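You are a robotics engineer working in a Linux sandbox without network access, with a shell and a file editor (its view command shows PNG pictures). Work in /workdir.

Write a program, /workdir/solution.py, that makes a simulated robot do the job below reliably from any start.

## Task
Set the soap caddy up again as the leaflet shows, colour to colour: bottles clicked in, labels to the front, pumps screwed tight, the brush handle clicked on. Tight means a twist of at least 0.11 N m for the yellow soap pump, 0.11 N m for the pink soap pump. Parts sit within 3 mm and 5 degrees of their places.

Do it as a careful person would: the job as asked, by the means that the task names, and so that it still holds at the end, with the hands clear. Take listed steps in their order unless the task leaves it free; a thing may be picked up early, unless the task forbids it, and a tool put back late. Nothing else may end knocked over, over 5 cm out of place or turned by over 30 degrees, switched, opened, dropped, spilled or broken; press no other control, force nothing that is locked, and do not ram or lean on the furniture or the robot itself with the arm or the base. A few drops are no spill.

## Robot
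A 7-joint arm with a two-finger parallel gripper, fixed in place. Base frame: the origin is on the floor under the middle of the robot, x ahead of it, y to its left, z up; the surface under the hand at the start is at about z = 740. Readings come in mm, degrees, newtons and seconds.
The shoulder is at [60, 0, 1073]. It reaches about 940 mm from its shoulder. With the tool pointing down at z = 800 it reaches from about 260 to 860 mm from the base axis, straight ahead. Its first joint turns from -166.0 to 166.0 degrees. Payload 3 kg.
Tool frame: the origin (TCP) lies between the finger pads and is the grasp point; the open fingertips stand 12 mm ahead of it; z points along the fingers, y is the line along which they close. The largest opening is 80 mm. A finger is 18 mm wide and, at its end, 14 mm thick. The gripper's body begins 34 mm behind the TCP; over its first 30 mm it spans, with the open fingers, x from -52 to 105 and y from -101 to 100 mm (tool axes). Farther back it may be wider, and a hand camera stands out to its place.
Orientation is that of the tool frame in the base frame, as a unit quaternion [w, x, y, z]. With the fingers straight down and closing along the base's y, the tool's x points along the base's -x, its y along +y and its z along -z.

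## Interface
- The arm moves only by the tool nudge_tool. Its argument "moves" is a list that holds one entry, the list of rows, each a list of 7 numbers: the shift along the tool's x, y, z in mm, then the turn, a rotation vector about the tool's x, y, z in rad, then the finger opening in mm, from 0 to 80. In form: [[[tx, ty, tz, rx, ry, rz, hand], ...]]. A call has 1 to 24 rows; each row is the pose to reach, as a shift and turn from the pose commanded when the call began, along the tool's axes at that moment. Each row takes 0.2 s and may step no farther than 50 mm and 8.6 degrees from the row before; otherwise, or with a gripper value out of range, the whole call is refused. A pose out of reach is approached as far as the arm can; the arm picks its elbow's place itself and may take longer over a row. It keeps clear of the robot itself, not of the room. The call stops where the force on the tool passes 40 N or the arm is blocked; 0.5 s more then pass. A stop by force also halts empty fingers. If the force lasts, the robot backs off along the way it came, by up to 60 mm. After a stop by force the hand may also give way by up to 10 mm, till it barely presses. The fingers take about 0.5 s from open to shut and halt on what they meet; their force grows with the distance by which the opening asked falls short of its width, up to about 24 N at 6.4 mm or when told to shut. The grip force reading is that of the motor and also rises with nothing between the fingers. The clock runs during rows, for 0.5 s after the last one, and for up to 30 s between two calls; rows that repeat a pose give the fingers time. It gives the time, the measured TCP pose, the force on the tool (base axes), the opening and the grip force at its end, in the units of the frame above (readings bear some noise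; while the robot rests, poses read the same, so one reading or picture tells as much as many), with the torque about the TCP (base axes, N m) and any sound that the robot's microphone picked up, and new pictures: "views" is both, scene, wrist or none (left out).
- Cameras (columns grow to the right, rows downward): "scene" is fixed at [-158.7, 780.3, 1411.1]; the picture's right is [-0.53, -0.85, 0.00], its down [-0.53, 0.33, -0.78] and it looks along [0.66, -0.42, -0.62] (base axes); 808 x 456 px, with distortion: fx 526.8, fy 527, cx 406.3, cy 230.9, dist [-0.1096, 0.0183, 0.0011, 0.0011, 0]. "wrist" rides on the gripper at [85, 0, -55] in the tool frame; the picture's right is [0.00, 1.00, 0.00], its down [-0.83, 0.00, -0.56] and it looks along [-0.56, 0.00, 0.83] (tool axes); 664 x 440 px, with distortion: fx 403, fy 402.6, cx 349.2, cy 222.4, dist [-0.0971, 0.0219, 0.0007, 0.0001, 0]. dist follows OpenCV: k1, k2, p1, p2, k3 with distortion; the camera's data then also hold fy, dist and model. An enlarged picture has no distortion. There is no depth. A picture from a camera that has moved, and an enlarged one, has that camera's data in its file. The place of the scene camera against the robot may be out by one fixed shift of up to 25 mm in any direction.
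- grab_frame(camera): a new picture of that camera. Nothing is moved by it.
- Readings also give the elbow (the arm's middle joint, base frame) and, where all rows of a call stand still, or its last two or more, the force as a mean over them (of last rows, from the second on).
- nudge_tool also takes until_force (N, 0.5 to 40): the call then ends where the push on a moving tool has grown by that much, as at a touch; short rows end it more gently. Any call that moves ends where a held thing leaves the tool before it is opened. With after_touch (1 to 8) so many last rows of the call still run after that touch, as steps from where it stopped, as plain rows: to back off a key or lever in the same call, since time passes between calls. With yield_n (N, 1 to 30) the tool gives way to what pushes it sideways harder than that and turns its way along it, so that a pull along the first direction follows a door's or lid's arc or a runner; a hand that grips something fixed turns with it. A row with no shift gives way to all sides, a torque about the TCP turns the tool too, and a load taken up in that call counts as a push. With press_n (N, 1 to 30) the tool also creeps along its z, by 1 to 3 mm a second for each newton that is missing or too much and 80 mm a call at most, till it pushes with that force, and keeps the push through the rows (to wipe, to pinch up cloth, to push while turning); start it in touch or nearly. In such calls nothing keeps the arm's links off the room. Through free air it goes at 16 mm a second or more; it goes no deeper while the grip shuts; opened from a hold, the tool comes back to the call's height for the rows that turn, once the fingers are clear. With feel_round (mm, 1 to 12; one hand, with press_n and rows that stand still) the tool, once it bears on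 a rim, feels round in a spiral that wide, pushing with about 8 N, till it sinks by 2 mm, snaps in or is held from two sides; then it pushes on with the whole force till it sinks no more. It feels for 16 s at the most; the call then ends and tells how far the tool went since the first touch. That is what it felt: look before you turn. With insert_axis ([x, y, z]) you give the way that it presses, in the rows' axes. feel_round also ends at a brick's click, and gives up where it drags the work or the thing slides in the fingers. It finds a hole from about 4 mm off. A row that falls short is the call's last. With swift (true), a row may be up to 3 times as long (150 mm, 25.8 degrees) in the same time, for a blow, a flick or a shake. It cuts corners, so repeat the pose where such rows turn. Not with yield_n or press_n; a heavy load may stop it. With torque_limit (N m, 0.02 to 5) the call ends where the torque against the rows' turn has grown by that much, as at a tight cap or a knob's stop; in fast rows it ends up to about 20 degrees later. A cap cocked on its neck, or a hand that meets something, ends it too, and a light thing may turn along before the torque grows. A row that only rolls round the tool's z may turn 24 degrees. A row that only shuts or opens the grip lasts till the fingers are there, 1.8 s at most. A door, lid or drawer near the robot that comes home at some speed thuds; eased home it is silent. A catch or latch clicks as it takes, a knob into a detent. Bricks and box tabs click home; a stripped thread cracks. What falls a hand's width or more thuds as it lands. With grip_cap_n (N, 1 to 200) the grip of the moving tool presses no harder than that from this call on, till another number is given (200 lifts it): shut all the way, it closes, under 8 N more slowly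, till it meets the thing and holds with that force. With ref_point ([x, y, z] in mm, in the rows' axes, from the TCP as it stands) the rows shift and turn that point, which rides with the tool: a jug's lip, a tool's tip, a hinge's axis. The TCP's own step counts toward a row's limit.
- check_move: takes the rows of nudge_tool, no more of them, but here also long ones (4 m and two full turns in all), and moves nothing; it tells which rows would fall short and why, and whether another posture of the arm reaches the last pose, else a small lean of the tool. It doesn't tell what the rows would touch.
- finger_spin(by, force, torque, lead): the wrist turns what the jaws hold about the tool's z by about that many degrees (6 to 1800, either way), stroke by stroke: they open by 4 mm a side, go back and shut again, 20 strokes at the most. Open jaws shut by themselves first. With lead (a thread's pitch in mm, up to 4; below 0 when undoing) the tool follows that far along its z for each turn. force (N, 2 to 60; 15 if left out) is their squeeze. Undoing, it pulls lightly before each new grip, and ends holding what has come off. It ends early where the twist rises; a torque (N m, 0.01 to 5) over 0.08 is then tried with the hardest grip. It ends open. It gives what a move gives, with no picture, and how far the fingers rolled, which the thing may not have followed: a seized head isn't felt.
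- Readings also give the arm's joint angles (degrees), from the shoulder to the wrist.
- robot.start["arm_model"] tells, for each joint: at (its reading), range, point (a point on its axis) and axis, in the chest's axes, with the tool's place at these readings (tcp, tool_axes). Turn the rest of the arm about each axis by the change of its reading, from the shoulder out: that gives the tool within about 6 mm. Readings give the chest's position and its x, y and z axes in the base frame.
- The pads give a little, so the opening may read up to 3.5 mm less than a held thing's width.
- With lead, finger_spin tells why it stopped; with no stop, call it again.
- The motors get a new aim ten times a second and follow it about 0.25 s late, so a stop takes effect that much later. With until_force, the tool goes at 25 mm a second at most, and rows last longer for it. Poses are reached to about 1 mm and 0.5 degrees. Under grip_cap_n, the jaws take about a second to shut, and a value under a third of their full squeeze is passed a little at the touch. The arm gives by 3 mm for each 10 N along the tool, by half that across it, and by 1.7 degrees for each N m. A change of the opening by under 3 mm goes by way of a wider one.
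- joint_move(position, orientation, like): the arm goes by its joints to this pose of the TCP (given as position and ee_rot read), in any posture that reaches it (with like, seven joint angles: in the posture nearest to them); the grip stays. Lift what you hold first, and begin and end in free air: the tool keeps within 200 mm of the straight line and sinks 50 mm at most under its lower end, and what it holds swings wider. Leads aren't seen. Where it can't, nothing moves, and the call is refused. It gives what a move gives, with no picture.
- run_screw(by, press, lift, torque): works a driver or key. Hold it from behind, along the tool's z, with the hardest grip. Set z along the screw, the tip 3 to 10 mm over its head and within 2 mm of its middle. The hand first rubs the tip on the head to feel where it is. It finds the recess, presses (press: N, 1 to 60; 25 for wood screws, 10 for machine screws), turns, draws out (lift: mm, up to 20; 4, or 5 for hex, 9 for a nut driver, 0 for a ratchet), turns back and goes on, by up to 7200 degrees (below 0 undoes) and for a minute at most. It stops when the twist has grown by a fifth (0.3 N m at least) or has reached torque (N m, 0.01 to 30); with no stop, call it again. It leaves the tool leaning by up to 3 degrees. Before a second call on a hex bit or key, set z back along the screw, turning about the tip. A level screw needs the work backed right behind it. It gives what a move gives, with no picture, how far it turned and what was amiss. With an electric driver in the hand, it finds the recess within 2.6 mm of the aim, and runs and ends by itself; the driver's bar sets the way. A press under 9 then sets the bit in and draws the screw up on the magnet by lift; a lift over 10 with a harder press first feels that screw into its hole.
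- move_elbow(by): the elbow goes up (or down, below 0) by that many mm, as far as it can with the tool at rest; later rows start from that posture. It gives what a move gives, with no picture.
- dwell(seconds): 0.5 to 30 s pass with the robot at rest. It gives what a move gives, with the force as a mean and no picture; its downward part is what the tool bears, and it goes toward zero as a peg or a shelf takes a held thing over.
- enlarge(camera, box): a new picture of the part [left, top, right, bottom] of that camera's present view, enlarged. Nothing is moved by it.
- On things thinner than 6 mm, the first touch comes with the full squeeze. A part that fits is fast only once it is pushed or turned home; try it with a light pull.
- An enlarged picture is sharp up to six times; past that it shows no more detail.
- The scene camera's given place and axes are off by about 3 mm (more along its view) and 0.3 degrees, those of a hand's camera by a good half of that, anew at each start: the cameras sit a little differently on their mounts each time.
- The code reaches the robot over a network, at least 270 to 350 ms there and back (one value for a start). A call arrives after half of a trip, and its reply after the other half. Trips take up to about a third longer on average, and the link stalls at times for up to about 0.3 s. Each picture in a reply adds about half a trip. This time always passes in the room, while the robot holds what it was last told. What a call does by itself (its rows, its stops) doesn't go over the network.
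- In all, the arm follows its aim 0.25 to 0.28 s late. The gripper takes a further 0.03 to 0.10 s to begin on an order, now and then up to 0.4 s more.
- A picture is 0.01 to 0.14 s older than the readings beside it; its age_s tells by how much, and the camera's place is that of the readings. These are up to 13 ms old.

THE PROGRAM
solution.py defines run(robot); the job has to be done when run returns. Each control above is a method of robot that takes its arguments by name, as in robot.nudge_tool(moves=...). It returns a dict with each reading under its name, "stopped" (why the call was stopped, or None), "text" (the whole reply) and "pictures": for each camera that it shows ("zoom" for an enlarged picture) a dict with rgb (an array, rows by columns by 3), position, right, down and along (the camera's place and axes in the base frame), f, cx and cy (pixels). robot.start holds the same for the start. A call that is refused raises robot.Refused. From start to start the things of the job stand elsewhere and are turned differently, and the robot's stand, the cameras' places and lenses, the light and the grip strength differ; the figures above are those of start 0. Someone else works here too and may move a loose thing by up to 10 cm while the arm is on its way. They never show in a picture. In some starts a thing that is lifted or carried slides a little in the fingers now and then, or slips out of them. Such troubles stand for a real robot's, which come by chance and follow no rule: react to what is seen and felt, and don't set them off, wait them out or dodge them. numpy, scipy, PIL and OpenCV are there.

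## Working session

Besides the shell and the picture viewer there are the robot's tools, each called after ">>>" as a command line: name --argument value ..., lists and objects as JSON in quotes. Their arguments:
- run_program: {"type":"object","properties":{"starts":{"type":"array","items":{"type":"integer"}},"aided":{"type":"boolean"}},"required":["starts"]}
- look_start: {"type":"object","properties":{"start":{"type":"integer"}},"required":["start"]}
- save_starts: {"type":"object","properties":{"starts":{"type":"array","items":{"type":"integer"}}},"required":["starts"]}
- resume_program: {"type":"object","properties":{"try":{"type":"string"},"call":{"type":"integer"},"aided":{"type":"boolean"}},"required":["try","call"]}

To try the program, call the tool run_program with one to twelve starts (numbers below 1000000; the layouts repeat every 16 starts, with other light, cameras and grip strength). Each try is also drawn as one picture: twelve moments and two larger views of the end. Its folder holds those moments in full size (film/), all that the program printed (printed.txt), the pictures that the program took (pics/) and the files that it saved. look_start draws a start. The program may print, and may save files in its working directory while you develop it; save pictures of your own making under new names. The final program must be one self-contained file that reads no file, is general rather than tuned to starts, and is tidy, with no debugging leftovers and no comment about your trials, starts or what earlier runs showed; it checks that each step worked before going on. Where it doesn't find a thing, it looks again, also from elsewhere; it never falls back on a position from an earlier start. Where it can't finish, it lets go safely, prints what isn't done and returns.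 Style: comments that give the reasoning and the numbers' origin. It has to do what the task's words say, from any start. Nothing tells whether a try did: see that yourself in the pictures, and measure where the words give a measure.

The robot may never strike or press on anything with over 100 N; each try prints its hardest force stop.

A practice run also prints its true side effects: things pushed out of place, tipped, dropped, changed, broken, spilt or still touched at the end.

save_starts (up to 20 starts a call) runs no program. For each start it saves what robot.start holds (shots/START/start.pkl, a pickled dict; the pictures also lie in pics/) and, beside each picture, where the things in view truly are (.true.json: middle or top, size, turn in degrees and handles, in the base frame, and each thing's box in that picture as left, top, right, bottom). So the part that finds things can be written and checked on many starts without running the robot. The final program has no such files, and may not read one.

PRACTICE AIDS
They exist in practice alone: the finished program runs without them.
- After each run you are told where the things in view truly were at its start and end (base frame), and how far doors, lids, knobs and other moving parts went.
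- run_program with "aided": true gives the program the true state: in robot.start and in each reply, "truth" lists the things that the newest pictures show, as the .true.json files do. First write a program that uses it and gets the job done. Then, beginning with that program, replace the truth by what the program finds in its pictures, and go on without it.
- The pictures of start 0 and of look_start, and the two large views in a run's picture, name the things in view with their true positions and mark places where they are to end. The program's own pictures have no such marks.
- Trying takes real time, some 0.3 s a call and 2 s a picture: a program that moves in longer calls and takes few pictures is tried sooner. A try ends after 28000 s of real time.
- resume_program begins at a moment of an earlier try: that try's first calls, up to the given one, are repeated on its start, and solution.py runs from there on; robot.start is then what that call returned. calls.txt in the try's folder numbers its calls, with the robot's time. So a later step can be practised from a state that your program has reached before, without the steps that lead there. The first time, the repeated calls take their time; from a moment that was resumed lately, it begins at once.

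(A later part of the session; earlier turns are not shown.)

```bash
cd /workdir/dev; cat c_arm.py
```

```text
# ---------------------------------------------------------------------------
# The arm and its hand
# ---------------------------------------------------------------------------

DOWN = turn(Y, 180)                            # the tool pointing straight down
OPEN = 80.0


class Trouble(Exception):
    """A step didn't go as expected; the robot frees its hand, looks again and retries."""


def tool_pose(position, yaw, tilt=(0.0, 0.0)):
    """Any pose of the tool, as a turn about the upright and then a tilt from straight down (rad)."""
    return shift(*position) @ turn(Z, yaw) @ twisted([0, 0, 0, *tilt, 0]) @ DOWN


def yaw_and_tilt(T):
    lean = swing(Z, -T[:3, 2])
    yaw = heading((inverse(lean) @ T @ DOWN)[:3, 0])
    return yaw, apply(turn(Z, -yaw), rotvec(lean))[:2]


def between(A, B, parts, rounds=0):
    """Poses on the way from A to B. With equal tilts the tool only turns about the upright, so that
    what it holds stays level; rounds adds whole turns to the shortest one."""
    (yaw, tilt), (end_yaw, end_tilt) = yaw_and_tilt(A), yaw_and_tilt(B)
    by = wrap(end_yaw - yaw) + 360 * rounds
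    return [tool_pose(A[:3, 3] + s * (B - A)[:3, 3], yaw + s * by, tilt + s * (end_tilt - tilt)) for s in parts]


def effort(A, B, mm, degrees, rounds=0):
    """How many steps of so many mm and degrees the way from A to B takes."""
    (yaw, tilt), (end_yaw, end_tilt) = yaw_and_tilt(A), yaw_and_tilt(B)
    turned = np.hypot(wrap(end_yaw - yaw) + 360 * rounds, np.degrees(np.linalg.norm(end_tilt - tilt)))
    return max(gap(A, B)[0] / mm, turned / degrees, 1e-6)


def sampled(A, B, mm=20, degrees=8, rounds=0):
    n = int(np.ceil(effort(A, B, mm, degrees, rounds)))
    return between(A, B, np.arange(1, n + 1) / n, rounds)


@functools.lru_cache(maxsize=None)
def fingers(opening):
    pieces = []
    for side in (-1, 1):
        inner = side * opening / 2
        pad = block((-9, 9), (inner, inner + side * 15), (-6, 12))
        root = block((-10.5, 10.5), (inner + side * 2, inner + side * 27), (-36, -22))
        pieces += [pad, np.vstack([pad[pad[:, 2] < 0], root])]
    return Solid(pieces)


@functools.lru_cache(maxsize=None)
def hand(opening):
    """In the tool frame: the fingers, the body, the box on its one side, the camera and its bracket on
    the other, and the wrist's last link."""
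    body = np.vstack([block((-24, 24), (-102, 102), (-34, -35)), block((-32, 32), (-104, 104), (-55, -102))])
    return Solid([hull.points for hull in fingers(opening).hulls] + [
        body, block((-52, -28), (-18, 18), (-86, -44)), block((70, 112), (-22, 22), (-88, -46)),
        block((28, 95), (-15, 15), (-104, -72)), lathe((48, -100), (62, -130), (62, -215), sides=12)])


class Kinematics:
    """The arm's joints as the robot describes them, for many postures at once."""
    LINKS = ((1, 3, 85), (3, 5, 70), (5, 6, 62))   # from joint, to joint, radius round the line between

    def __init__(self, start):
        model, chest = start['arm_model'], np.eye(4)
        chest[:3, :3], chest[:3, 3] = np.transpose(start['chest axes']), start['chest position']
        self.points, self.axes = apply(chest, model['point']), unit(np.array(model['axis']) @ chest[:3, :3].T)
        self.at, self.limits = np.array(model['at']), np.array(model['range']).T
        self.tool = reading_pose(start)
        self.shoulder = self.points[1]

    def forward(self, q):
        """The tool's poses, and a point on and the direction of each joint's axis."""
        T, points, axes = np.tile(np.eye(4), (len(q), 1, 1)), [], []
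        for point, axis, by in zip(self.points, self.axes, np.radians(q - self.at).T[:, :, None, None]):
            points.append(T[:, :3, :3] @ point + T[:, :3, 3])
            axes.append(T[:, :3, :3] @ axis)
            K = np.zeros((4, 4))
            K[:3, :3] = np.cross(np.eye(3), axis)
            K[:3, 3] = -K[:3, :3] @ point
            T = T + T @ (np.sin(by) * K + (1 - np.cos(by)) * (K @ K))
        return T @ self.tool, np.stack(points, 1), np.stack(axes, 1)

    def solve(self, poses, q=None, rounds=25):
        """Postures for the poses, elbow up unless begun from q, and the degrees that each has to spare
        to a joint's end or to the stretched elbow; negative where the pose isn't reached."""
        poses = np.asarray(poses)
        if q is None:
            q = np.tile([0.0, 20, 0, 100, 0, 60, 0], (len(poses), 1))
            q[:, 0] = heading((poses[:, :3, 3] - 150 * poses[:, :3, 2] - self.shoulder).T)
            middle = self.limits[:, 6].mean()
            R = poses[:, :3, :3] @ DOWN[:3, :3]
            yaw = np.degrees(np.arctan2(R[:, 1, 0] - R[:, 0, 1], R[:, 0, 0] + R[:, 1, 1]))
            q[:, 6] = middle + wrap(q[:, 0] - yaw - middle)
        low, high = self.limits.copy()
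        low[3] = 34                                # at 27 degrees the elbow is stretched
        mobility = np.array([1, 1, 0.3, 1, 1, 1, 1])   # the third joint swings the elbow aside
        for _ in range(rounds):
            T, points, axes = self.forward(q)
            error = np.c_[(poses - T)[:, :3, 3] / 300, rotvec(poses @ inverse(T))]
            if np.abs(error).max() < 1e-3:
                break
            J = np.concatenate([np.cross(axes, T[:, None, :3, 3] - points) / 300, axes], axis=2)
            moved = J * mobility[:, None]
            step = (moved @ np.linalg.solve(J.transpose(0, 2, 1) @ moved + 1e-3 * np.eye(6), error[..., None]))[..., 0]
            step /= np.maximum(1, np.abs(step).max(1, keepdims=True) / 0.4)
            q = np.clip(q + np.degrees(step), low, high)
        spare = np.minimum(q - low, high - q).min(1)
        return q, np.where(np.abs(error).max(1) < 4e-3, spare, -1.0)

    def follow(self, q, poses):
        """The postures along a row of near poses, or None if a joint would come to its end."""
        way = []
        for pose in poses:
            (q,), (spare,) = self.solve([pose], q[None], rounds=8)
            if spare < 1:
                return None
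            way.append(q)
        return np.array(way)

    def links(self, q):
        points = self.forward(np.array([q]))[1][0]
        return [(points[a], points[b], radius) for a, b, radius in self.LINKS]

    def body(self, q):
        """The arm and its pedestal as a solid, generously, for what they hide from the scene camera."""
        column = (self.shoulder * [1, 1, 0], self.shoulder, 110)
        return Solid([rod(a - r * unit(b - a), b + r * unit(b - a), r + 15) for a, b, r in self.links(q) + [column]])


def reading_pose(reading):
    T = shift(*reading['position'])
    T[:3, :3] = Rotation.from_quat(np.roll(reading['ee_rot'], -1)).as_matrix()
    return T


class Arm:
    """Sends the moves and keeps the latest reading."""

    def __init__(self, robot):
        self.robot, self.kinematics = robot, Kinematics(robot.start)
        self.asked, self.heard, self.pops = OPEN, [], 0
        self.note(robot.start)
        self.aim = self.pose                   # the pose last commanded, from which the rows count

    def note(self, reply):
        self.reading, self.pose, self.joints = reply, reading_pose(reply), np.array(reply['joint angles'])
        self.width = reply['grip_width']
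        self.listen(reply)
        return reply['stopped']

    def listen(self, reply):
        for sounds in re.findall(r'heard: ([^\n;]*)', reply.get('text', '')):
            self.heard += re.findall('snap|pop', sounds)
            self.pops += sounds.count('pop')

    def nudge(self, twists, **options):
        """Runs rows given in the tool's frame and tells why they were stopped, if they were."""
        rows = [[*map(float, twist), float(self.asked)] for twist in twists]
        stopped = self.note(self.robot.nudge_tool(moves=[rows], **options))
        # Each move misses its aim afresh by about a millimetre, so one reading only corrects the aim in part.
        aim = self.aim @ twisted(twists[-1])
        lost = stopped or 'press_n' in options or max(gap(aim, self.pose)) > 4
        self.aim = self.pose if lost else aim @ twisted(0.3 * twist_of(inverse(aim) @ self.pose))
        if stopped and 'left the tool' in stopped:
            raise Trouble('the thing slipped out of the fingers')
        return stopped

    def move(self, goal, step=45.0, rounds=0, eased=True, **options):
        """Goes straight to a pose, at most step mm a row. A row may turn 8.6 degrees and a call has 24
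        rows; easing in and out like a cosine makes the fastest row 1.57 times the mean one."""
        rows = effort(self.aim, goal, step, 7.5, rounds) * (1.57 if eased else 1)
        calls = int(np.ceil(rows / 24))
        for end in between(self.aim, goal, np.arange(1, calls + 1) / calls, rounds):
            n = min(24, int(np.ceil(rows / calls)))
            parts = np.arange(1, n + 1) / n
            poses = between(self.aim, end, (1 - np.cos(np.pi * parts)) / 2 if eased else parts)
            stopped = self.nudge(twist_of(inverse(self.aim) @ np.array(poses)), **options)
            if stopped:
                return stopped
        return None

    def reach(self, goal, **options):
        """A move through free air, which has to arrive."""
        stopped = self.move(goal, **options)
        mm, degrees = gap(self.pose, goal)
        if stopped or mm > 12 or degrees > 3:
            raise Trouble('the arm did not arrive: %s' % (stopped or 'short by %.0f mm, %.0f degrees' % (mm, degrees)))

    def settle(self, goal):
        """Goes there once more if the arm has missed a pose by more than usual."""
        if max(gap(self.pose, goal)) > 1.6:
            self.reach(goal, step=10)

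    def grip(self, opening, **options):
        self.asked = opening
        self.nudge(np.zeros((1, 6)), **options)

    def creep(self, goal, step=5.0):
        """A slow move among things, which ends at any touch; tells whether there was one."""
        return bool(self.move(goal, step=step, eased=False, until_force=3.5))

    def press(self, force, rows=16, feel_round=None):
        """Bears straight down. The hand gives way sideways, so that chamfers guide it and the caddy isn't
        shoved, or else feels round for the hole."""
        options = {'feel_round': feel_round} if feel_round else {'yield_n': 1}
        self.nudge(np.zeros((rows, 6)), press_n=force, insert_axis=(-self.pose[2, :3]).tolist(), **options)

    @property
    def snapped(self):
        return self.heard[-1:] == ['snap']

    @property
    def twist(self):
        """The torque against a clockwise turn of the tool while it points down."""
        return self.reading['wrist_torque'][2]

    def by_joints(self, goal, like):
        orientation = np.roll(Rotation.from_matrix(goal[:3, :3]).as_quat(), 1)
        try:
            self.note(self.robot.joint_move(position=goal[:3, 3].tolist(), orientation=orientation.tolist(),
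                                            like=like.tolist()))
        except self.robot.Refused as refusal:
            raise Trouble('the arm cannot go there: %s' % refusal)
        self.aim = self.pose

    def can_follow(self, path):
        """Asks the robot, whose choice of the elbow's place decides, whether it can go along a path."""
        poses = np.array(path)[np.unique(np.linspace(0, len(path) - 1, 24).astype(int))]
        twists = twist_of(inverse(self.pose) @ poses)
        for before, twist in zip(twists, twists[1:]):      # past half a turn the vector has to go on growing
            beyond = twist[3:] - 2 * np.pi * unit(twist[3:])
            if np.linalg.norm(beyond - before[3:]) < np.linalg.norm(twist[3:] - before[3:]):
                twist[3:] = beyond
        try:
            reply = self.robot.check_move(moves=[[[*map(float, twist), float(self.asked)] for twist in twists]])
        except self.robot.Refused:
            return False
        self.listen(reply)
        return not reply.get('would fall short')
```

```bash
cd /workdir/dev; cat d_vision.py e_thing.py
```

```text
# ---------------------------------------------------------------------------
# Seeing: colours say roughly where a thing is, its edges say exactly
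# ---------------------------------------------------------------------------

# Hues as (log red/green, log blue/green), counted from the blue table's, which takes out a camera's cast.
TABLE_HUE = np.array([-0.19, 0.19])
HUES = [(BLUE, 0, 0), (BLUE, -0.05, 0.06), (GREY, 0.13, -0.13), (GREY, 0.2, -0.2), (BRISTLE, 0.22, -0.4),
        (WOOD, 0.37, -0.44), (WOOD, 0.44, -0.62), (YELLOW, 0.29, -0.68), (YELLOW, 0.37, -1.0),
        (PINK, 0.44, -0.08), (PINK, 0.66, 0), (PURPLE, 0.42, 0.42), (DARK, 0.24, 0.19)]

# What a pixel's colour (column) says for a surface of some colour (row) being there. Kindred colours,
# and the colours that steel mirrors, count neither way.
AGREEMENT = np.full((UNKNOWN + 1, UNKNOWN + 1), -0.6, np.float32)
AGREEMENT[:, BLUE], AGREEMENT[:, UNKNOWN] = -1, 0
for _a, _b in ((WOOD, BRISTLE), (WOOD, YELLOW), (BRISTLE, YELLOW), (BRISTLE, GREY), (PURPLE, DARK)):
    AGREEMENT[_a, _b] = AGREEMENT[_b, _a] = 0
AGREEMENT[range(BLUE), range(BLUE)] = 1

_k = np.arange(110) + 0.5                      # directions spread evenly over the sphere (golden angle)
DIRECTIONS = np.c_[np.sqrt(1 - (1 - _k / 55) ** 2)[:, None] * np.c_[np.cos(2.39996 * _k), np.sin(2.39996 * _k)],
                   1 - _k / 55]
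CUBE_TURNS = twisted(np.c_[np.zeros((24, 3)), Rotation.create_group('O').as_rotvec()])

# How far a pose may be off, as shifts (mm) and turns (rad) along and about three axes.
STANDING = np.array([1, 1, 0, 0, 0, 1])
TUMBLED = np.ones(6)


class Camera:
    """Keeps the correction of a camera's given place, and how far off that is said to be."""

    def __init__(self, mm, degrees):
        self.correction, self.doubt = np.eye(4), np.repeat([mm, np.radians(degrees)], 3)


class View:
    """A picture without distortion, its pixels sorted by colour, and the robot's parts that are in it."""

    def __init__(self, picture, camera, robot_parts):
        self.camera, self.robot_parts = camera, robot_parts
        self.given = shift(*picture['position'])
        self.given[:3, :3] = Rotation.from_matrix(np.c_[picture['right'], picture['down'], picture['along']]).as_matrix()
        self.f = picture['f']
        self.K = np.array([[self.f, 0, picture['cx']], [0, picture.get('fy', self.f), picture['cy']], [0, 0, 1]])
        rgb = cv2.undistort(picture['rgb'].astype(np.float32), self.K, np.array(picture.get('dist', [0.0] * 5)))
        rgb = cv2.GaussianBlur(rgb, (0, 0), 0.7)
        self.size = np.array(rgb.shape[1::-1])
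        self.light = np.log(rgb + 20)          # so that an edge counts alike in light and shade
        hue = np.log((rgb[..., ::2] + 4) / (rgb[..., 1:2] + 4))
        table = np.linalg.norm(hue - TABLE_HUE, axis=2) < 0.11
        hue -= np.median(hue[table], axis=0) if table.mean() > 0.03 else TABLE_HUE
        nearest = np.argmin([(hue[..., 0] - r) ** 2 + (hue[..., 1] - b) ** 2 for _, r, b in HUES], axis=0)
        self.colours = np.array([colour for colour, _, _ in HUES], np.uint8)[nearest]
        for solid, pose in robot_parts:
            self.colours[self.cover(solid, pose, 2)] = UNKNOWN

    @property
    def pose(self):
        return self.given @ self.camera.correction

    def project(self, points):
        """Pixel places; points behind the camera land far outside the picture."""
        p = apply(inverse(self.pose), points) @ self.K.T
        return p[..., :2] / np.maximum(p[..., 2:], 1e-3)

    def rays(self, pixels):
        return (pixels - self.K[:2, 2]) / np.diag(self.K)[:2] @ self.pose[:3, :2].T + self.pose[:3, 2]

    def at_height(self, pixels, z):
        rays, eye = self.rays(pixels), self.pose[:3, 3]
        return eye + rays * ((z - eye[2]) / np.minimum(rays[..., 2], -0.02))[..., None]

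    def cover(self, solid, pose, grow):
        """The pixels that a solid covers, and so many more all round."""
        mask = np.zeros(self.size[::-1], np.uint8)
        for hull in solid.hulls:
            corners = apply(pose, hull.points[hull.vertices])
            corners = corners[apply(inverse(self.pose), corners)[:, 2] > 10]
            if len(corners) > 2:
                cv2.fillConvexPoly(mask, cv2.convexHull(self.project(corners).round().astype(np.int32)), 1)
        return cv2.dilate(mask, np.ones((2 * grow + 1,) * 2, np.uint8)) > 0

    def shows(self, points, others):
        """Which points are in the picture and not behind the robot or one of the other things."""
        pixels = self.project(points)
        shown = ((pixels > 3) & (pixels < self.size - 4)).all(1)
        for solid, pose in self.robot_parts + [(other.shape, other.pose) for other in others]:
            back = inverse(pose)
            shown[shown] = ~solid.hides(apply(back, points[shown]), apply(back, self.pose[:3, 3]), grow=0.4)
        return shown

    def colours_at(self, points, others):
        u, v = self.project(points).round().clip(0, self.size - 1).astype(int).T
        return np.where(self.shows(points, others), self.colours[v, u], UNKNOWN)

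    def unexplained(self, others, table):
        """The colours, with UNKNOWN wherever the other things account for them or the room begins."""
        colours = self.colours.copy()
        for other in others:
            alike = np.isin(colours, other.shape.colours) | (other.printed & (colours != BLUE))
            colours[alike & self.cover(other.shape, other.pose, 2)] = UNKNOWN
        if table is not None:
            grid = np.dstack(np.meshgrid(*(np.arange(2, n, 4) for n in self.size)))
            outside = (~table.holds(self.at_height(grid, TABLE))).astype(np.uint8)
            colours[cv2.resize(outside, tuple(self.size), interpolation=cv2.INTER_NEAREST) > 0] = UNKNOWN
        colours[[0, -1]] = colours[:, [0, -1]] = UNKNOWN
        return colours


class TableTop:
    """The part of the table that some views show, on a grid of 5 mm."""
    CELL, HALF = 5, 300

    def __init__(self, views):
        x = (np.arange(2 * self.HALF) - self.HALF) * self.CELL
        self.points = np.dstack([*np.meshgrid(x, x, indexing='ij'), np.full((len(x),) * 2, TABLE)])
        blue = np.zeros(self.points.shape[:2], np.uint8)
        for view in views:
            u, v = view.project(self.points).clip(-9, 9999).astype(np.float32).transpose(2, 0, 1)
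            blue |= cv2.remap((view.colours == BLUE).astype(np.uint8), u, v, cv2.INTER_NEAREST)
        blue = cv2.morphologyEx(blue, cv2.MORPH_OPEN, np.ones((5, 5), np.uint8))
        outlines = cv2.findContours(blue, cv2.RETR_EXTERNAL, cv2.CHAIN_APPROX_SIMPLE)[0]
        if not outlines:
            raise Trouble('the table is not in view')
        self.seen = blue > 0
        self.inside = cv2.fillConvexPoly(np.zeros_like(blue), cv2.convexHull(max(outlines, key=cv2.contourArea)), 1)
        self.to_edge = cv2.distanceTransform(self.inside, cv2.DIST_L2, 3) * self.CELL

    def holds(self, points, margin=0):
        i = (points[..., :2] / self.CELL + self.HALF + 0.5).clip(0, 2 * self.HALF - 1).astype(int)
        return self.to_edge[i[..., 0], i[..., 1]] > margin


class Marks:
    """Points on a shape, and a halo of points 5 mm round it, each weighted by how much it shows from each
    direction. A pose scores near 1 where the points have the shape's colours and the halo has not."""

    def __init__(self, shape, count=260):
        pick = np.linspace(0, len(shape.skin) - 1, count).astype(int)
        skin, normals, colours = shape.skin[pick], shape.skin_normal[pick], shape.skin_colour[pick]
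        halo, weights = skin + (5 + shape.radius / 25) * normals, []
        for d in DIRECTIONS:
            eye = shape.middle + 20 * shape.radius * d
            facing = np.maximum(normals @ d, 0) * ~shape.hides(skin + 0.5 * normals, eye)
            beside = ~shape.hides(halo + 3 * shape.radius * unit(halo - eye), eye, grow=2)
            weights.append(np.r_[facing, beside * 0.6 * facing.sum() / max(1, beside.sum())])
        self.weights = (np.array(weights) / np.array(weights)[:, :count].sum(1).mean()).astype(np.float32)
        self.points = np.c_[np.vstack([skin, halo]), np.ones(2 * count)].T.astype(np.float32)
        self.says = np.vstack([AGREEMENT[colours], -np.maximum(AGREEMENT[colours], 0)]).ravel()
        self.rows = np.arange(2 * count) * AGREEMENT.shape[1]

    def score(self, poses, view, colours):
        seen = inverse(view.pose) @ poses
        p = (view.K @ seen[:, :3]).astype(np.float32) @ self.points
        depth = np.maximum(p[:, 2], 1e-3)
        u, v = ((p[:, i] / depth + 0.5).clip(0, view.size[i] - 1).astype(np.int32) for i in (0, 1))
        to_eye = -np.einsum('nji,nj->ni', seen[:, :3, :3], seen[:, :3, 3])
        weights = self.weights[(to_eye @ DIRECTIONS.T).argmax(1)]
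        return (weights * self.says[self.rows + colours[v, u]]).sum(1)


class Evidence:
    """What some views say of one thing, given where the others are."""

    def __init__(self, thing, views, others, table):
        self.thing, self.views, self.table = thing, views, table
        self.colours = [view.unexplained(others, table) for view in views]
        self.random = np.random.default_rng(len(others))

    def score(self, poses):
        return sum(self.thing.marks.score(np.asarray(poses), *pair) for pair in zip(self.views, self.colours))

    def guesses(self, count, height=None):
        """Poses that each put a point of the thing's main colour on a pixel of that colour: upright with
        the origin at a given height, or else turned any way, on the table or on something low."""
        shape, random, found = self.thing.shape, self.random, [np.zeros((0, 4, 4))]
        main = shape.skin[shape.skin_colour == self.thing.colour]
        for view, colours in zip(self.views, self.colours):
            pixels = np.argwhere(colours == self.thing.colour)[:, ::-1]
            if len(pixels) < 8:
                continue
            n = count // len(self.views)
            poses = twisted(np.c_[np.zeros((n, 5)), random.uniform(0, 2 * np.pi, n)])
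            if height is None:
                poses[::2] = poses[::2] @ CUBE_TURNS[random.integers(24, size=len(poses[::2]))]
                poses[1::2, :3, :3] = Rotation.random(n // 2, random_state=random).as_matrix()
                poses[:, 2, 3] = TABLE - self.lowest(poses) + random.choice([0, 0, 15, 40], n)
            else:
                poses[:, 2, 3] = height
            points = np.einsum('nij,nj->ni', poses[:, :3, :3], random.choice(main, n)) + poses[:, :3, 3]
            poses[:, :3, 3] += view.at_height(random.choice(pixels, n), points[:, 2]) - points
            found.append(poses)
        poses = np.vstack(found)
        return poses if self.table is None else poses[self.table.holds(poses[:, :3, 3])]

    def lowest(self, poses):
        return (poses[:, 2, :3] @ self.thing.shape.corners[::3].T).min(1) + poses[:, 2, 3]

    def climb(self, poses, freedom, mm=12.0, keep=40, axes=np.eye(3)):
        """Improves the best poses by ever smaller random steps along and about the free axes."""
        shape, scores = self.thing.shape, self.score(poses)
        best = np.argsort(-scores)[:keep]
        poses, scores = poses[best], scores[best]
        for step in np.geomspace(mm, 0.6, 14):
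            twists = self.random.normal(size=(len(poses), 14, 6)) * freedom * self.random.integers(2, size=(14, 6))
            twists *= np.repeat([step, step / self.thing.lever], 3)
            steps = twisted((twists.reshape(-1, 3) @ axes.T).reshape(twists.shape))
            middles = (poses[:, :3, :3] @ shape.middle + poses[:, :3, 3])[:, None, :, None]
            steps[..., :3, 3:] += middles - steps[..., :3, :3] @ middles
            tried = (steps @ poses[:, None]).reshape(-1, 4, 4)
            if freedom[2]:
                tried[:, 2, 3] += np.maximum(0, TABLE - self.lowest(tried))
            tried = np.concatenate([poses[:, None], tried.reshape(len(poses), -1, 4, 4)], axis=1)
            got = self.score(tried.reshape(-1, 4, 4)).reshape(len(poses), -1)
            poses, scores = tried[np.arange(len(poses)), got.argmax(1)], got.max(1)
            best = np.argsort(-scores)[:max(6, int(0.85 * len(poses)))]
            poses, scores = poses[best], scores[best]
        return poses[0], scores[0]


class Edges:
    """The edges that a thing should show in a view, and how far off the picture's nearest edges are."""
    STEPS = np.linspace(-2, 2, 25)

    def __init__(self, thing, view, others, reach):
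        shape, eye = thing.shape, view.pose[:3, 3]
        seen, rim = shape.outline(apply(inverse(thing.pose), eye))
        points = apply(thing.pose, shape.edge[seen])
        across = np.cross(unit(points - eye), shape.edge_along[seen] @ thing.pose[:3, :3].T)
        length = shape.edge_length[seen] * np.linalg.norm(across, axis=1)
        keep = length > 0.3
        keep[keep] = view.shows((points + 1.5 * unit(eye - points))[keep], others)
        self.points, self.across, self.length, self.rim = points[keep], unit(across[keep]), length[keep], rim[keep]
        self.pixel = np.linalg.norm(self.points - eye, axis=1) / view.f
        self.reach = np.maximum(reach, 0.8 * self.pixel)
        self.off = self.strength = np.zeros(len(self.points))
        if not keep.any():
            return
        offsets = self.reach[:, None] * self.STEPS
        pixels = view.project(self.points[:, None] + offsets[..., None] * self.across[:, None]).astype(np.float32)
        profile = cv2.remap(view.light, pixels, None, cv2.INTER_CUBIC, borderMode=cv2.BORDER_REPLICATE)
        spacing = offsets[:, 1] - offsets[:, 0]
        slope = np.linalg.norm(np.gradient(profile, axis=1), axis=2) * (self.pixel / spacing)[:, None]
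        before, here, after = slope[:, :-2], slope[:, 1:-1], slope[:, 2:]
        merit = ((here >= before) & (here > after)) * np.sqrt(here) * np.exp(-self.STEPS[1:-1] ** 2 / 2)
        at = np.arange(len(merit)), merit.argmax(1)
        vertex = (after - before)[at] / np.maximum(2 * (2 * here - before - after)[at], 1e-9)
        self.off = offsets[:, 1:-1][at] + vertex.clip(-0.5, 0.5) * spacing
        # Grain and the table's mottling make steps of up to 3 % a pixel.
        self.strength = (merit[at] > 0) * ((here[at] - 0.03) / 0.12).clip(0, 1)

    def motion(self, frame):
        """How the edges move across themselves for a shift and turn in some frame."""
        return np.c_[self.across @ frame[:3, :3], np.cross(self.points - frame[:3, 3], self.across) @ frame[:3, :3]]


def fit(doubts, views, others, cameras=(), reaches=(2.5, 1.8, 1.2, 0.8, 0.5, 0.4), frame=None):
    """Moves things, and corrects cameras, till the edges match. doubts gives each thing's leeway as shifts
    and turns, along the base's axes at its middle or else in the frame given."""
    things = list(doubts)
    leeway = np.maximum(np.concatenate([doubts[t] for t in things] + [c.doubt for c in cameras]), 1e-6)
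    moved = np.concatenate([np.zeros(6 * len(things))] + [twist_of(c.correction) for c in cameras])
    for reach in reaches:
        frames = [shift(*t.middle) if frame is None else frame for t in things]
        rows, found = [], []
        for (i, thing), view in itertools.product(enumerate(things), views):
            edges = Edges(thing, view, [t for t in [*things, *others] if t is not thing], reach)
            row = np.zeros((len(edges.off), len(leeway)))
            row[:, 6 * i:6 * i + 6] = edges.motion(frames[i])
            if view.camera in cameras:
                k = 6 * (len(things) + cameras.index(view.camera))
                row[:, k:k + 6] = -edges.motion(view.pose)
            # An edge is good to 0.4 pixels and a model to 0.2 mm; errors repeat along 10 mm of an edge.
            weight = edges.strength * edges.length / 10 / ((0.4 * edges.pixel) ** 2 + 0.2 ** 2)
            rows.append(row * leeway)
            found.append(np.c_[edges.off, weight, edges.reach])
        J, (off, weight, scale) = np.vstack(rows), np.vstack(found).T
        x = np.zeros(len(leeway))
        for tolerance in (2, 1, 0.7, 0.5, 0.5):
            W = weight / (1 + ((off - J @ x) / (tolerance * scale)) ** 2) ** 2
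            x = np.linalg.solve(J.T @ (J * W[:, None]) + np.eye(len(x)), J.T @ (W * off) - moved / leeway)
        moved += x * leeway
        steps = twisted((x * leeway).reshape(-1, 6))
        for thing, F, step in zip(things, frames, steps):
            thing.pose = F @ step @ inverse(F) @ thing.pose
        for camera, step in zip(cameras, steps[len(things):]):
            camera.correction = camera.correction @ step


def support(thing, views, others):
    """How well views bear out a thing's pose: the share of its skin that has the right colour, the share of
    its outline that has an edge, and how much of it they show (1 for one full view)."""
    shape, shown, agreed, lengths = thing.shape, 0.0, np.zeros(4), np.zeros(2)
    pick = slice(None, None, max(1, len(shape.skin) // 400))
    skin, normals, colours = shape.skin[pick], shape.skin_normal[pick], shape.skin_colour[pick]
    for view in views:
        eye, off_skin = apply(inverse(thing.pose), view.pose[:3, 3]), skin + 0.8 * normals
        area = np.maximum((normals * unit(eye - skin)).sum(1), 0) * ~shape.hides(off_skin, eye)
        found = view.colours_at(apply(thing.pose, off_skin), others)
        seen = (area > 0) & (found != UNKNOWN)
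        says, main = AGREEMENT[colours[seen], found[seen]], colours[seen] == thing.colour
        shown += area[seen].sum() / max(area.sum(), 1e-6)
        agreed += area[seen] @ np.c_[says >= 0, np.ones(len(says)), main & (says > 0), main]
        edges = Edges(thing, view, others, 0.8)
        matched = (edges.strength > 0.1) & (np.abs(edges.off) < np.maximum(0.8, edges.pixel))
        lengths += (edges.length * edges.rim) @ np.c_[matched, np.ones(len(matched))]
    # Kindred colours pass, as long as half of the main colour shows as itself.
    colour = agreed[0] / max(agreed[1], 1e-6) * min(1.0, 2 * (agreed[2] + 0.5) / (agreed[3] + 1))
    return colour, lengths[0] / max(lengths[1], 1e-6), shown


def which_way(thing, views, others):
    """Of the poses that give the same outline, the one that has the telling part (label, spout, dark side or
    colour marks) in the right place, and its lead over the next. A full view of that part counts 1, and one
    of a place where it is not -1; so a label is also found on the one side that no view shows."""
    shape, poses = thing.shape, thing.pose @ thing.lookalikes
    if len(poses) == 1:
        return thing.pose, np.inf
    telling = (shape.skin_colour != thing.colour) & (np.hypot(*shape.skin.T[:2]) > 13)
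    normals, colours = shape.skin_normal[telling], shape.skin_colour[telling]
    points, scores = shape.skin[telling] + 0.5 * normals, np.zeros(len(poses))
    for view in views:
        found = view.colours_at(np.vstack([apply(pose, points) for pose in poses]), others).reshape(len(poses), -1)
        for k, pose in enumerate(poses):
            eye = apply(inverse(pose), view.pose[:3, 3])
            area = np.maximum((normals * unit(eye - points)).sum(1), 0) * ~shape.hides(points, eye)
            scores[k] += area @ np.select([found[k] == colours, found[k] == UNKNOWN], [1, 0], -1)
    scores /= np.maximum(normals @ DIRECTIONS.T, 0).sum(0).max()
    best = poses[scores.argmax()]
    return best, scores.max() - max(s for s, pose in zip(scores, poses) if gap(best, pose)[1] > 50)


# ---------------------------------------------------------------------------
# What is known of each thing, and the ways to hold it
# ---------------------------------------------------------------------------

# pose: the tool in the thing's frame; width: what the fingers should find; cost: 0 for the best way
Grasp = collections.namedtuple('Grasp', 'pose width cost')
ROUND = range(0, 360, 15)
LEANS = (0, 10, -10, 20, -20, 32, -32, 45, -45, 58, -58)


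def turns(count):
    return np.array([turn(Z, k * 360 / count) for k in range(count)])


def grasps(point, width, yaws, cost=0.0, leans=LEANS, backs=(0, 6)):
    """The hand leans only about the line along which it closes, so that the pads lie flat. It may stay a
    few mm back, to keep the fingertips off what lies below."""
    return [Grasp(shift(*point) @ turn(Z, yaw) @ turn(Y, lean) @ DOWN @ shift(z=-back), width,
                  cost + abs(lean) / 15 + (back / 4 if min(backs) == 0 else 0))
            for yaw in yaws for lean in leans for back in backs]


class Thing:
    """colour is the one to search for; lookalikes are the turns that leave the outline much the same;
    same are those that change nothing; height is the level at which the origin stands at the start;
    depth is how much higher than in its place it stands if it meets the place's rim."""

    def __init__(self, name, pieces, colour, holds=(), lookalikes=1, same=1, height=TABLE, depth=12.0, spacing=3.0,
                 printed=False):
        self.name, self.shape, self.colour, self.printed = name, Shape(pieces, spacing), colour, printed
        self.marks, self.holds, self.height, self.depth = Marks(self.shape), holds, height, depth
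        self.lookalikes, self.same = turns(lookalikes), turns(same)
        self.lever = 0.7 * self.shape.radius
        self.pose = None                       # None while it isn't known
        self.likely = []                       # poses to try first when looking for it
        self.views = []                        # those taken since it last moved
        self.way_known = False                 # whether its lookalikes are told apart
        self.fast = False                      # clicked in, or screwed tight

    @property
    def middle(self):
        return apply(self.pose, self.shape.middle)

    @property
    def upright(self):
        return angle(self.pose[:3, 2], Z) < 8

    def off(self, goal):
        """How far it is from a pose: its middle in mm, and in degrees."""
        turned = angle(self.pose[:3, 2], goal[:3, 2]) if len(self.same) > 4 else \
            min(gap(self.pose @ S, goal)[1] for S in self.same)
        return np.linalg.norm(self.middle - apply(goal, self.shape.middle)), turned

    def forget(self):
        if self.pose is not None:
            self.likely = [self.pose] + self.likely[:2]
        self.pose, self.views, self.way_known = None, [], False


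class Things:
    def __init__(self):
        across, along = (0, 180), (90, 270)
        self.leaflet = Thing('leaflet', leaflet_pieces(), GREY, spacing=8, printed=True)
        self.caddy = Thing('caddy', caddy_pieces(), GREY, lookalikes=2)
        self.stand = Thing('drying stand', stand_pieces(), WOOD, same=2)
        # The rack is held across its two top bars, or at need by the legs of one hoop.
        self.rack = Thing('rack', rack_pieces(), GREY, same=2, depth=8, spacing=2, holds=(
            grasps((0, 0, 41), 44, across) + grasps((-14, 0, 41), 44, across, 1) + grasps((14, 0, 41), 44, across, 1)
            + grasps((0, -17, 26), 64, along, 5) + grasps((0, 17, 26), 64, along, 5)))
        # Fingertips 43 mm over the sponge's foot stay above the rack's bars.
        self.sponge = Thing('sponge', sponge_pieces(), PURPLE, lookalikes=2, holds=(
            grasps((0, 0, 55), 27, across, backs=(0, 2)) + grasps((0, 0, 44), 27, across, 2)
            + grasps((0, 0, 42), 74, along, 3) + grasps((-22, 0, 44), 27, across, 4)
            + grasps((22, 0, 44), 27, across, 4)))
        # The cup's rim comes 20 mm up the brush head, and the pads take the wood above it.
        self.head = Thing('brush head', head_pieces(), WOOD, same=24, holds=(
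            grasps((0, 0, 33), 42, ROUND, backs=(0, 3)) + grasps((0, 0, 25), 42, ROUND, 2)))
        self.handle = Thing('brush handle', handle_pieces(), WOOD, same=24, height=TABLE + 8, holds=(
            grasps((0, 0, 97), 25, ROUND, backs=(0,)) + grasps((0, 0, 85), 25, ROUND, 2, backs=(0, 6))))
        self.bottles, self.pumps = {}, {}
        for colour, word in ((YELLOW, 'yellow'), (PINK, 'pink')):
            self.bottles[colour] = Thing(word + ' bottle', bottle_pieces(colour), colour, lookalikes=4, holds=(
                grasps((0, 0, 83), 54, across + along) + grasps((0, 0, 72), 54, across + along, 1, backs=(0, 8, 14))))
            # At 17 mm up the collar the pump's head stays 3 mm clear of the hand's body.
            self.pumps[colour] = Thing(word + ' pump', pump_pieces(colour), colour, lookalikes=36, spacing=2,
                                       height=TABLE + SHELF, depth=5, holds=(
                grasps((0, 0, 17), 34, ROUND, backs=(0,)) + grasps((0, 0, 11), 34, ROUND, 1, backs=(0, 5))))
        # Large and plainly coloured things come first: what they account for can't mislead the later ones.
        self.all = [self.leaflet, self.caddy, *self.bottles.values(), self.sponge, self.stand, *self.pumps.values(),
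                    self.handle, self.head, self.rack]

    def others(self, *but):
        return [thing for thing in self.all if thing.pose is not None and thing not in but]
```

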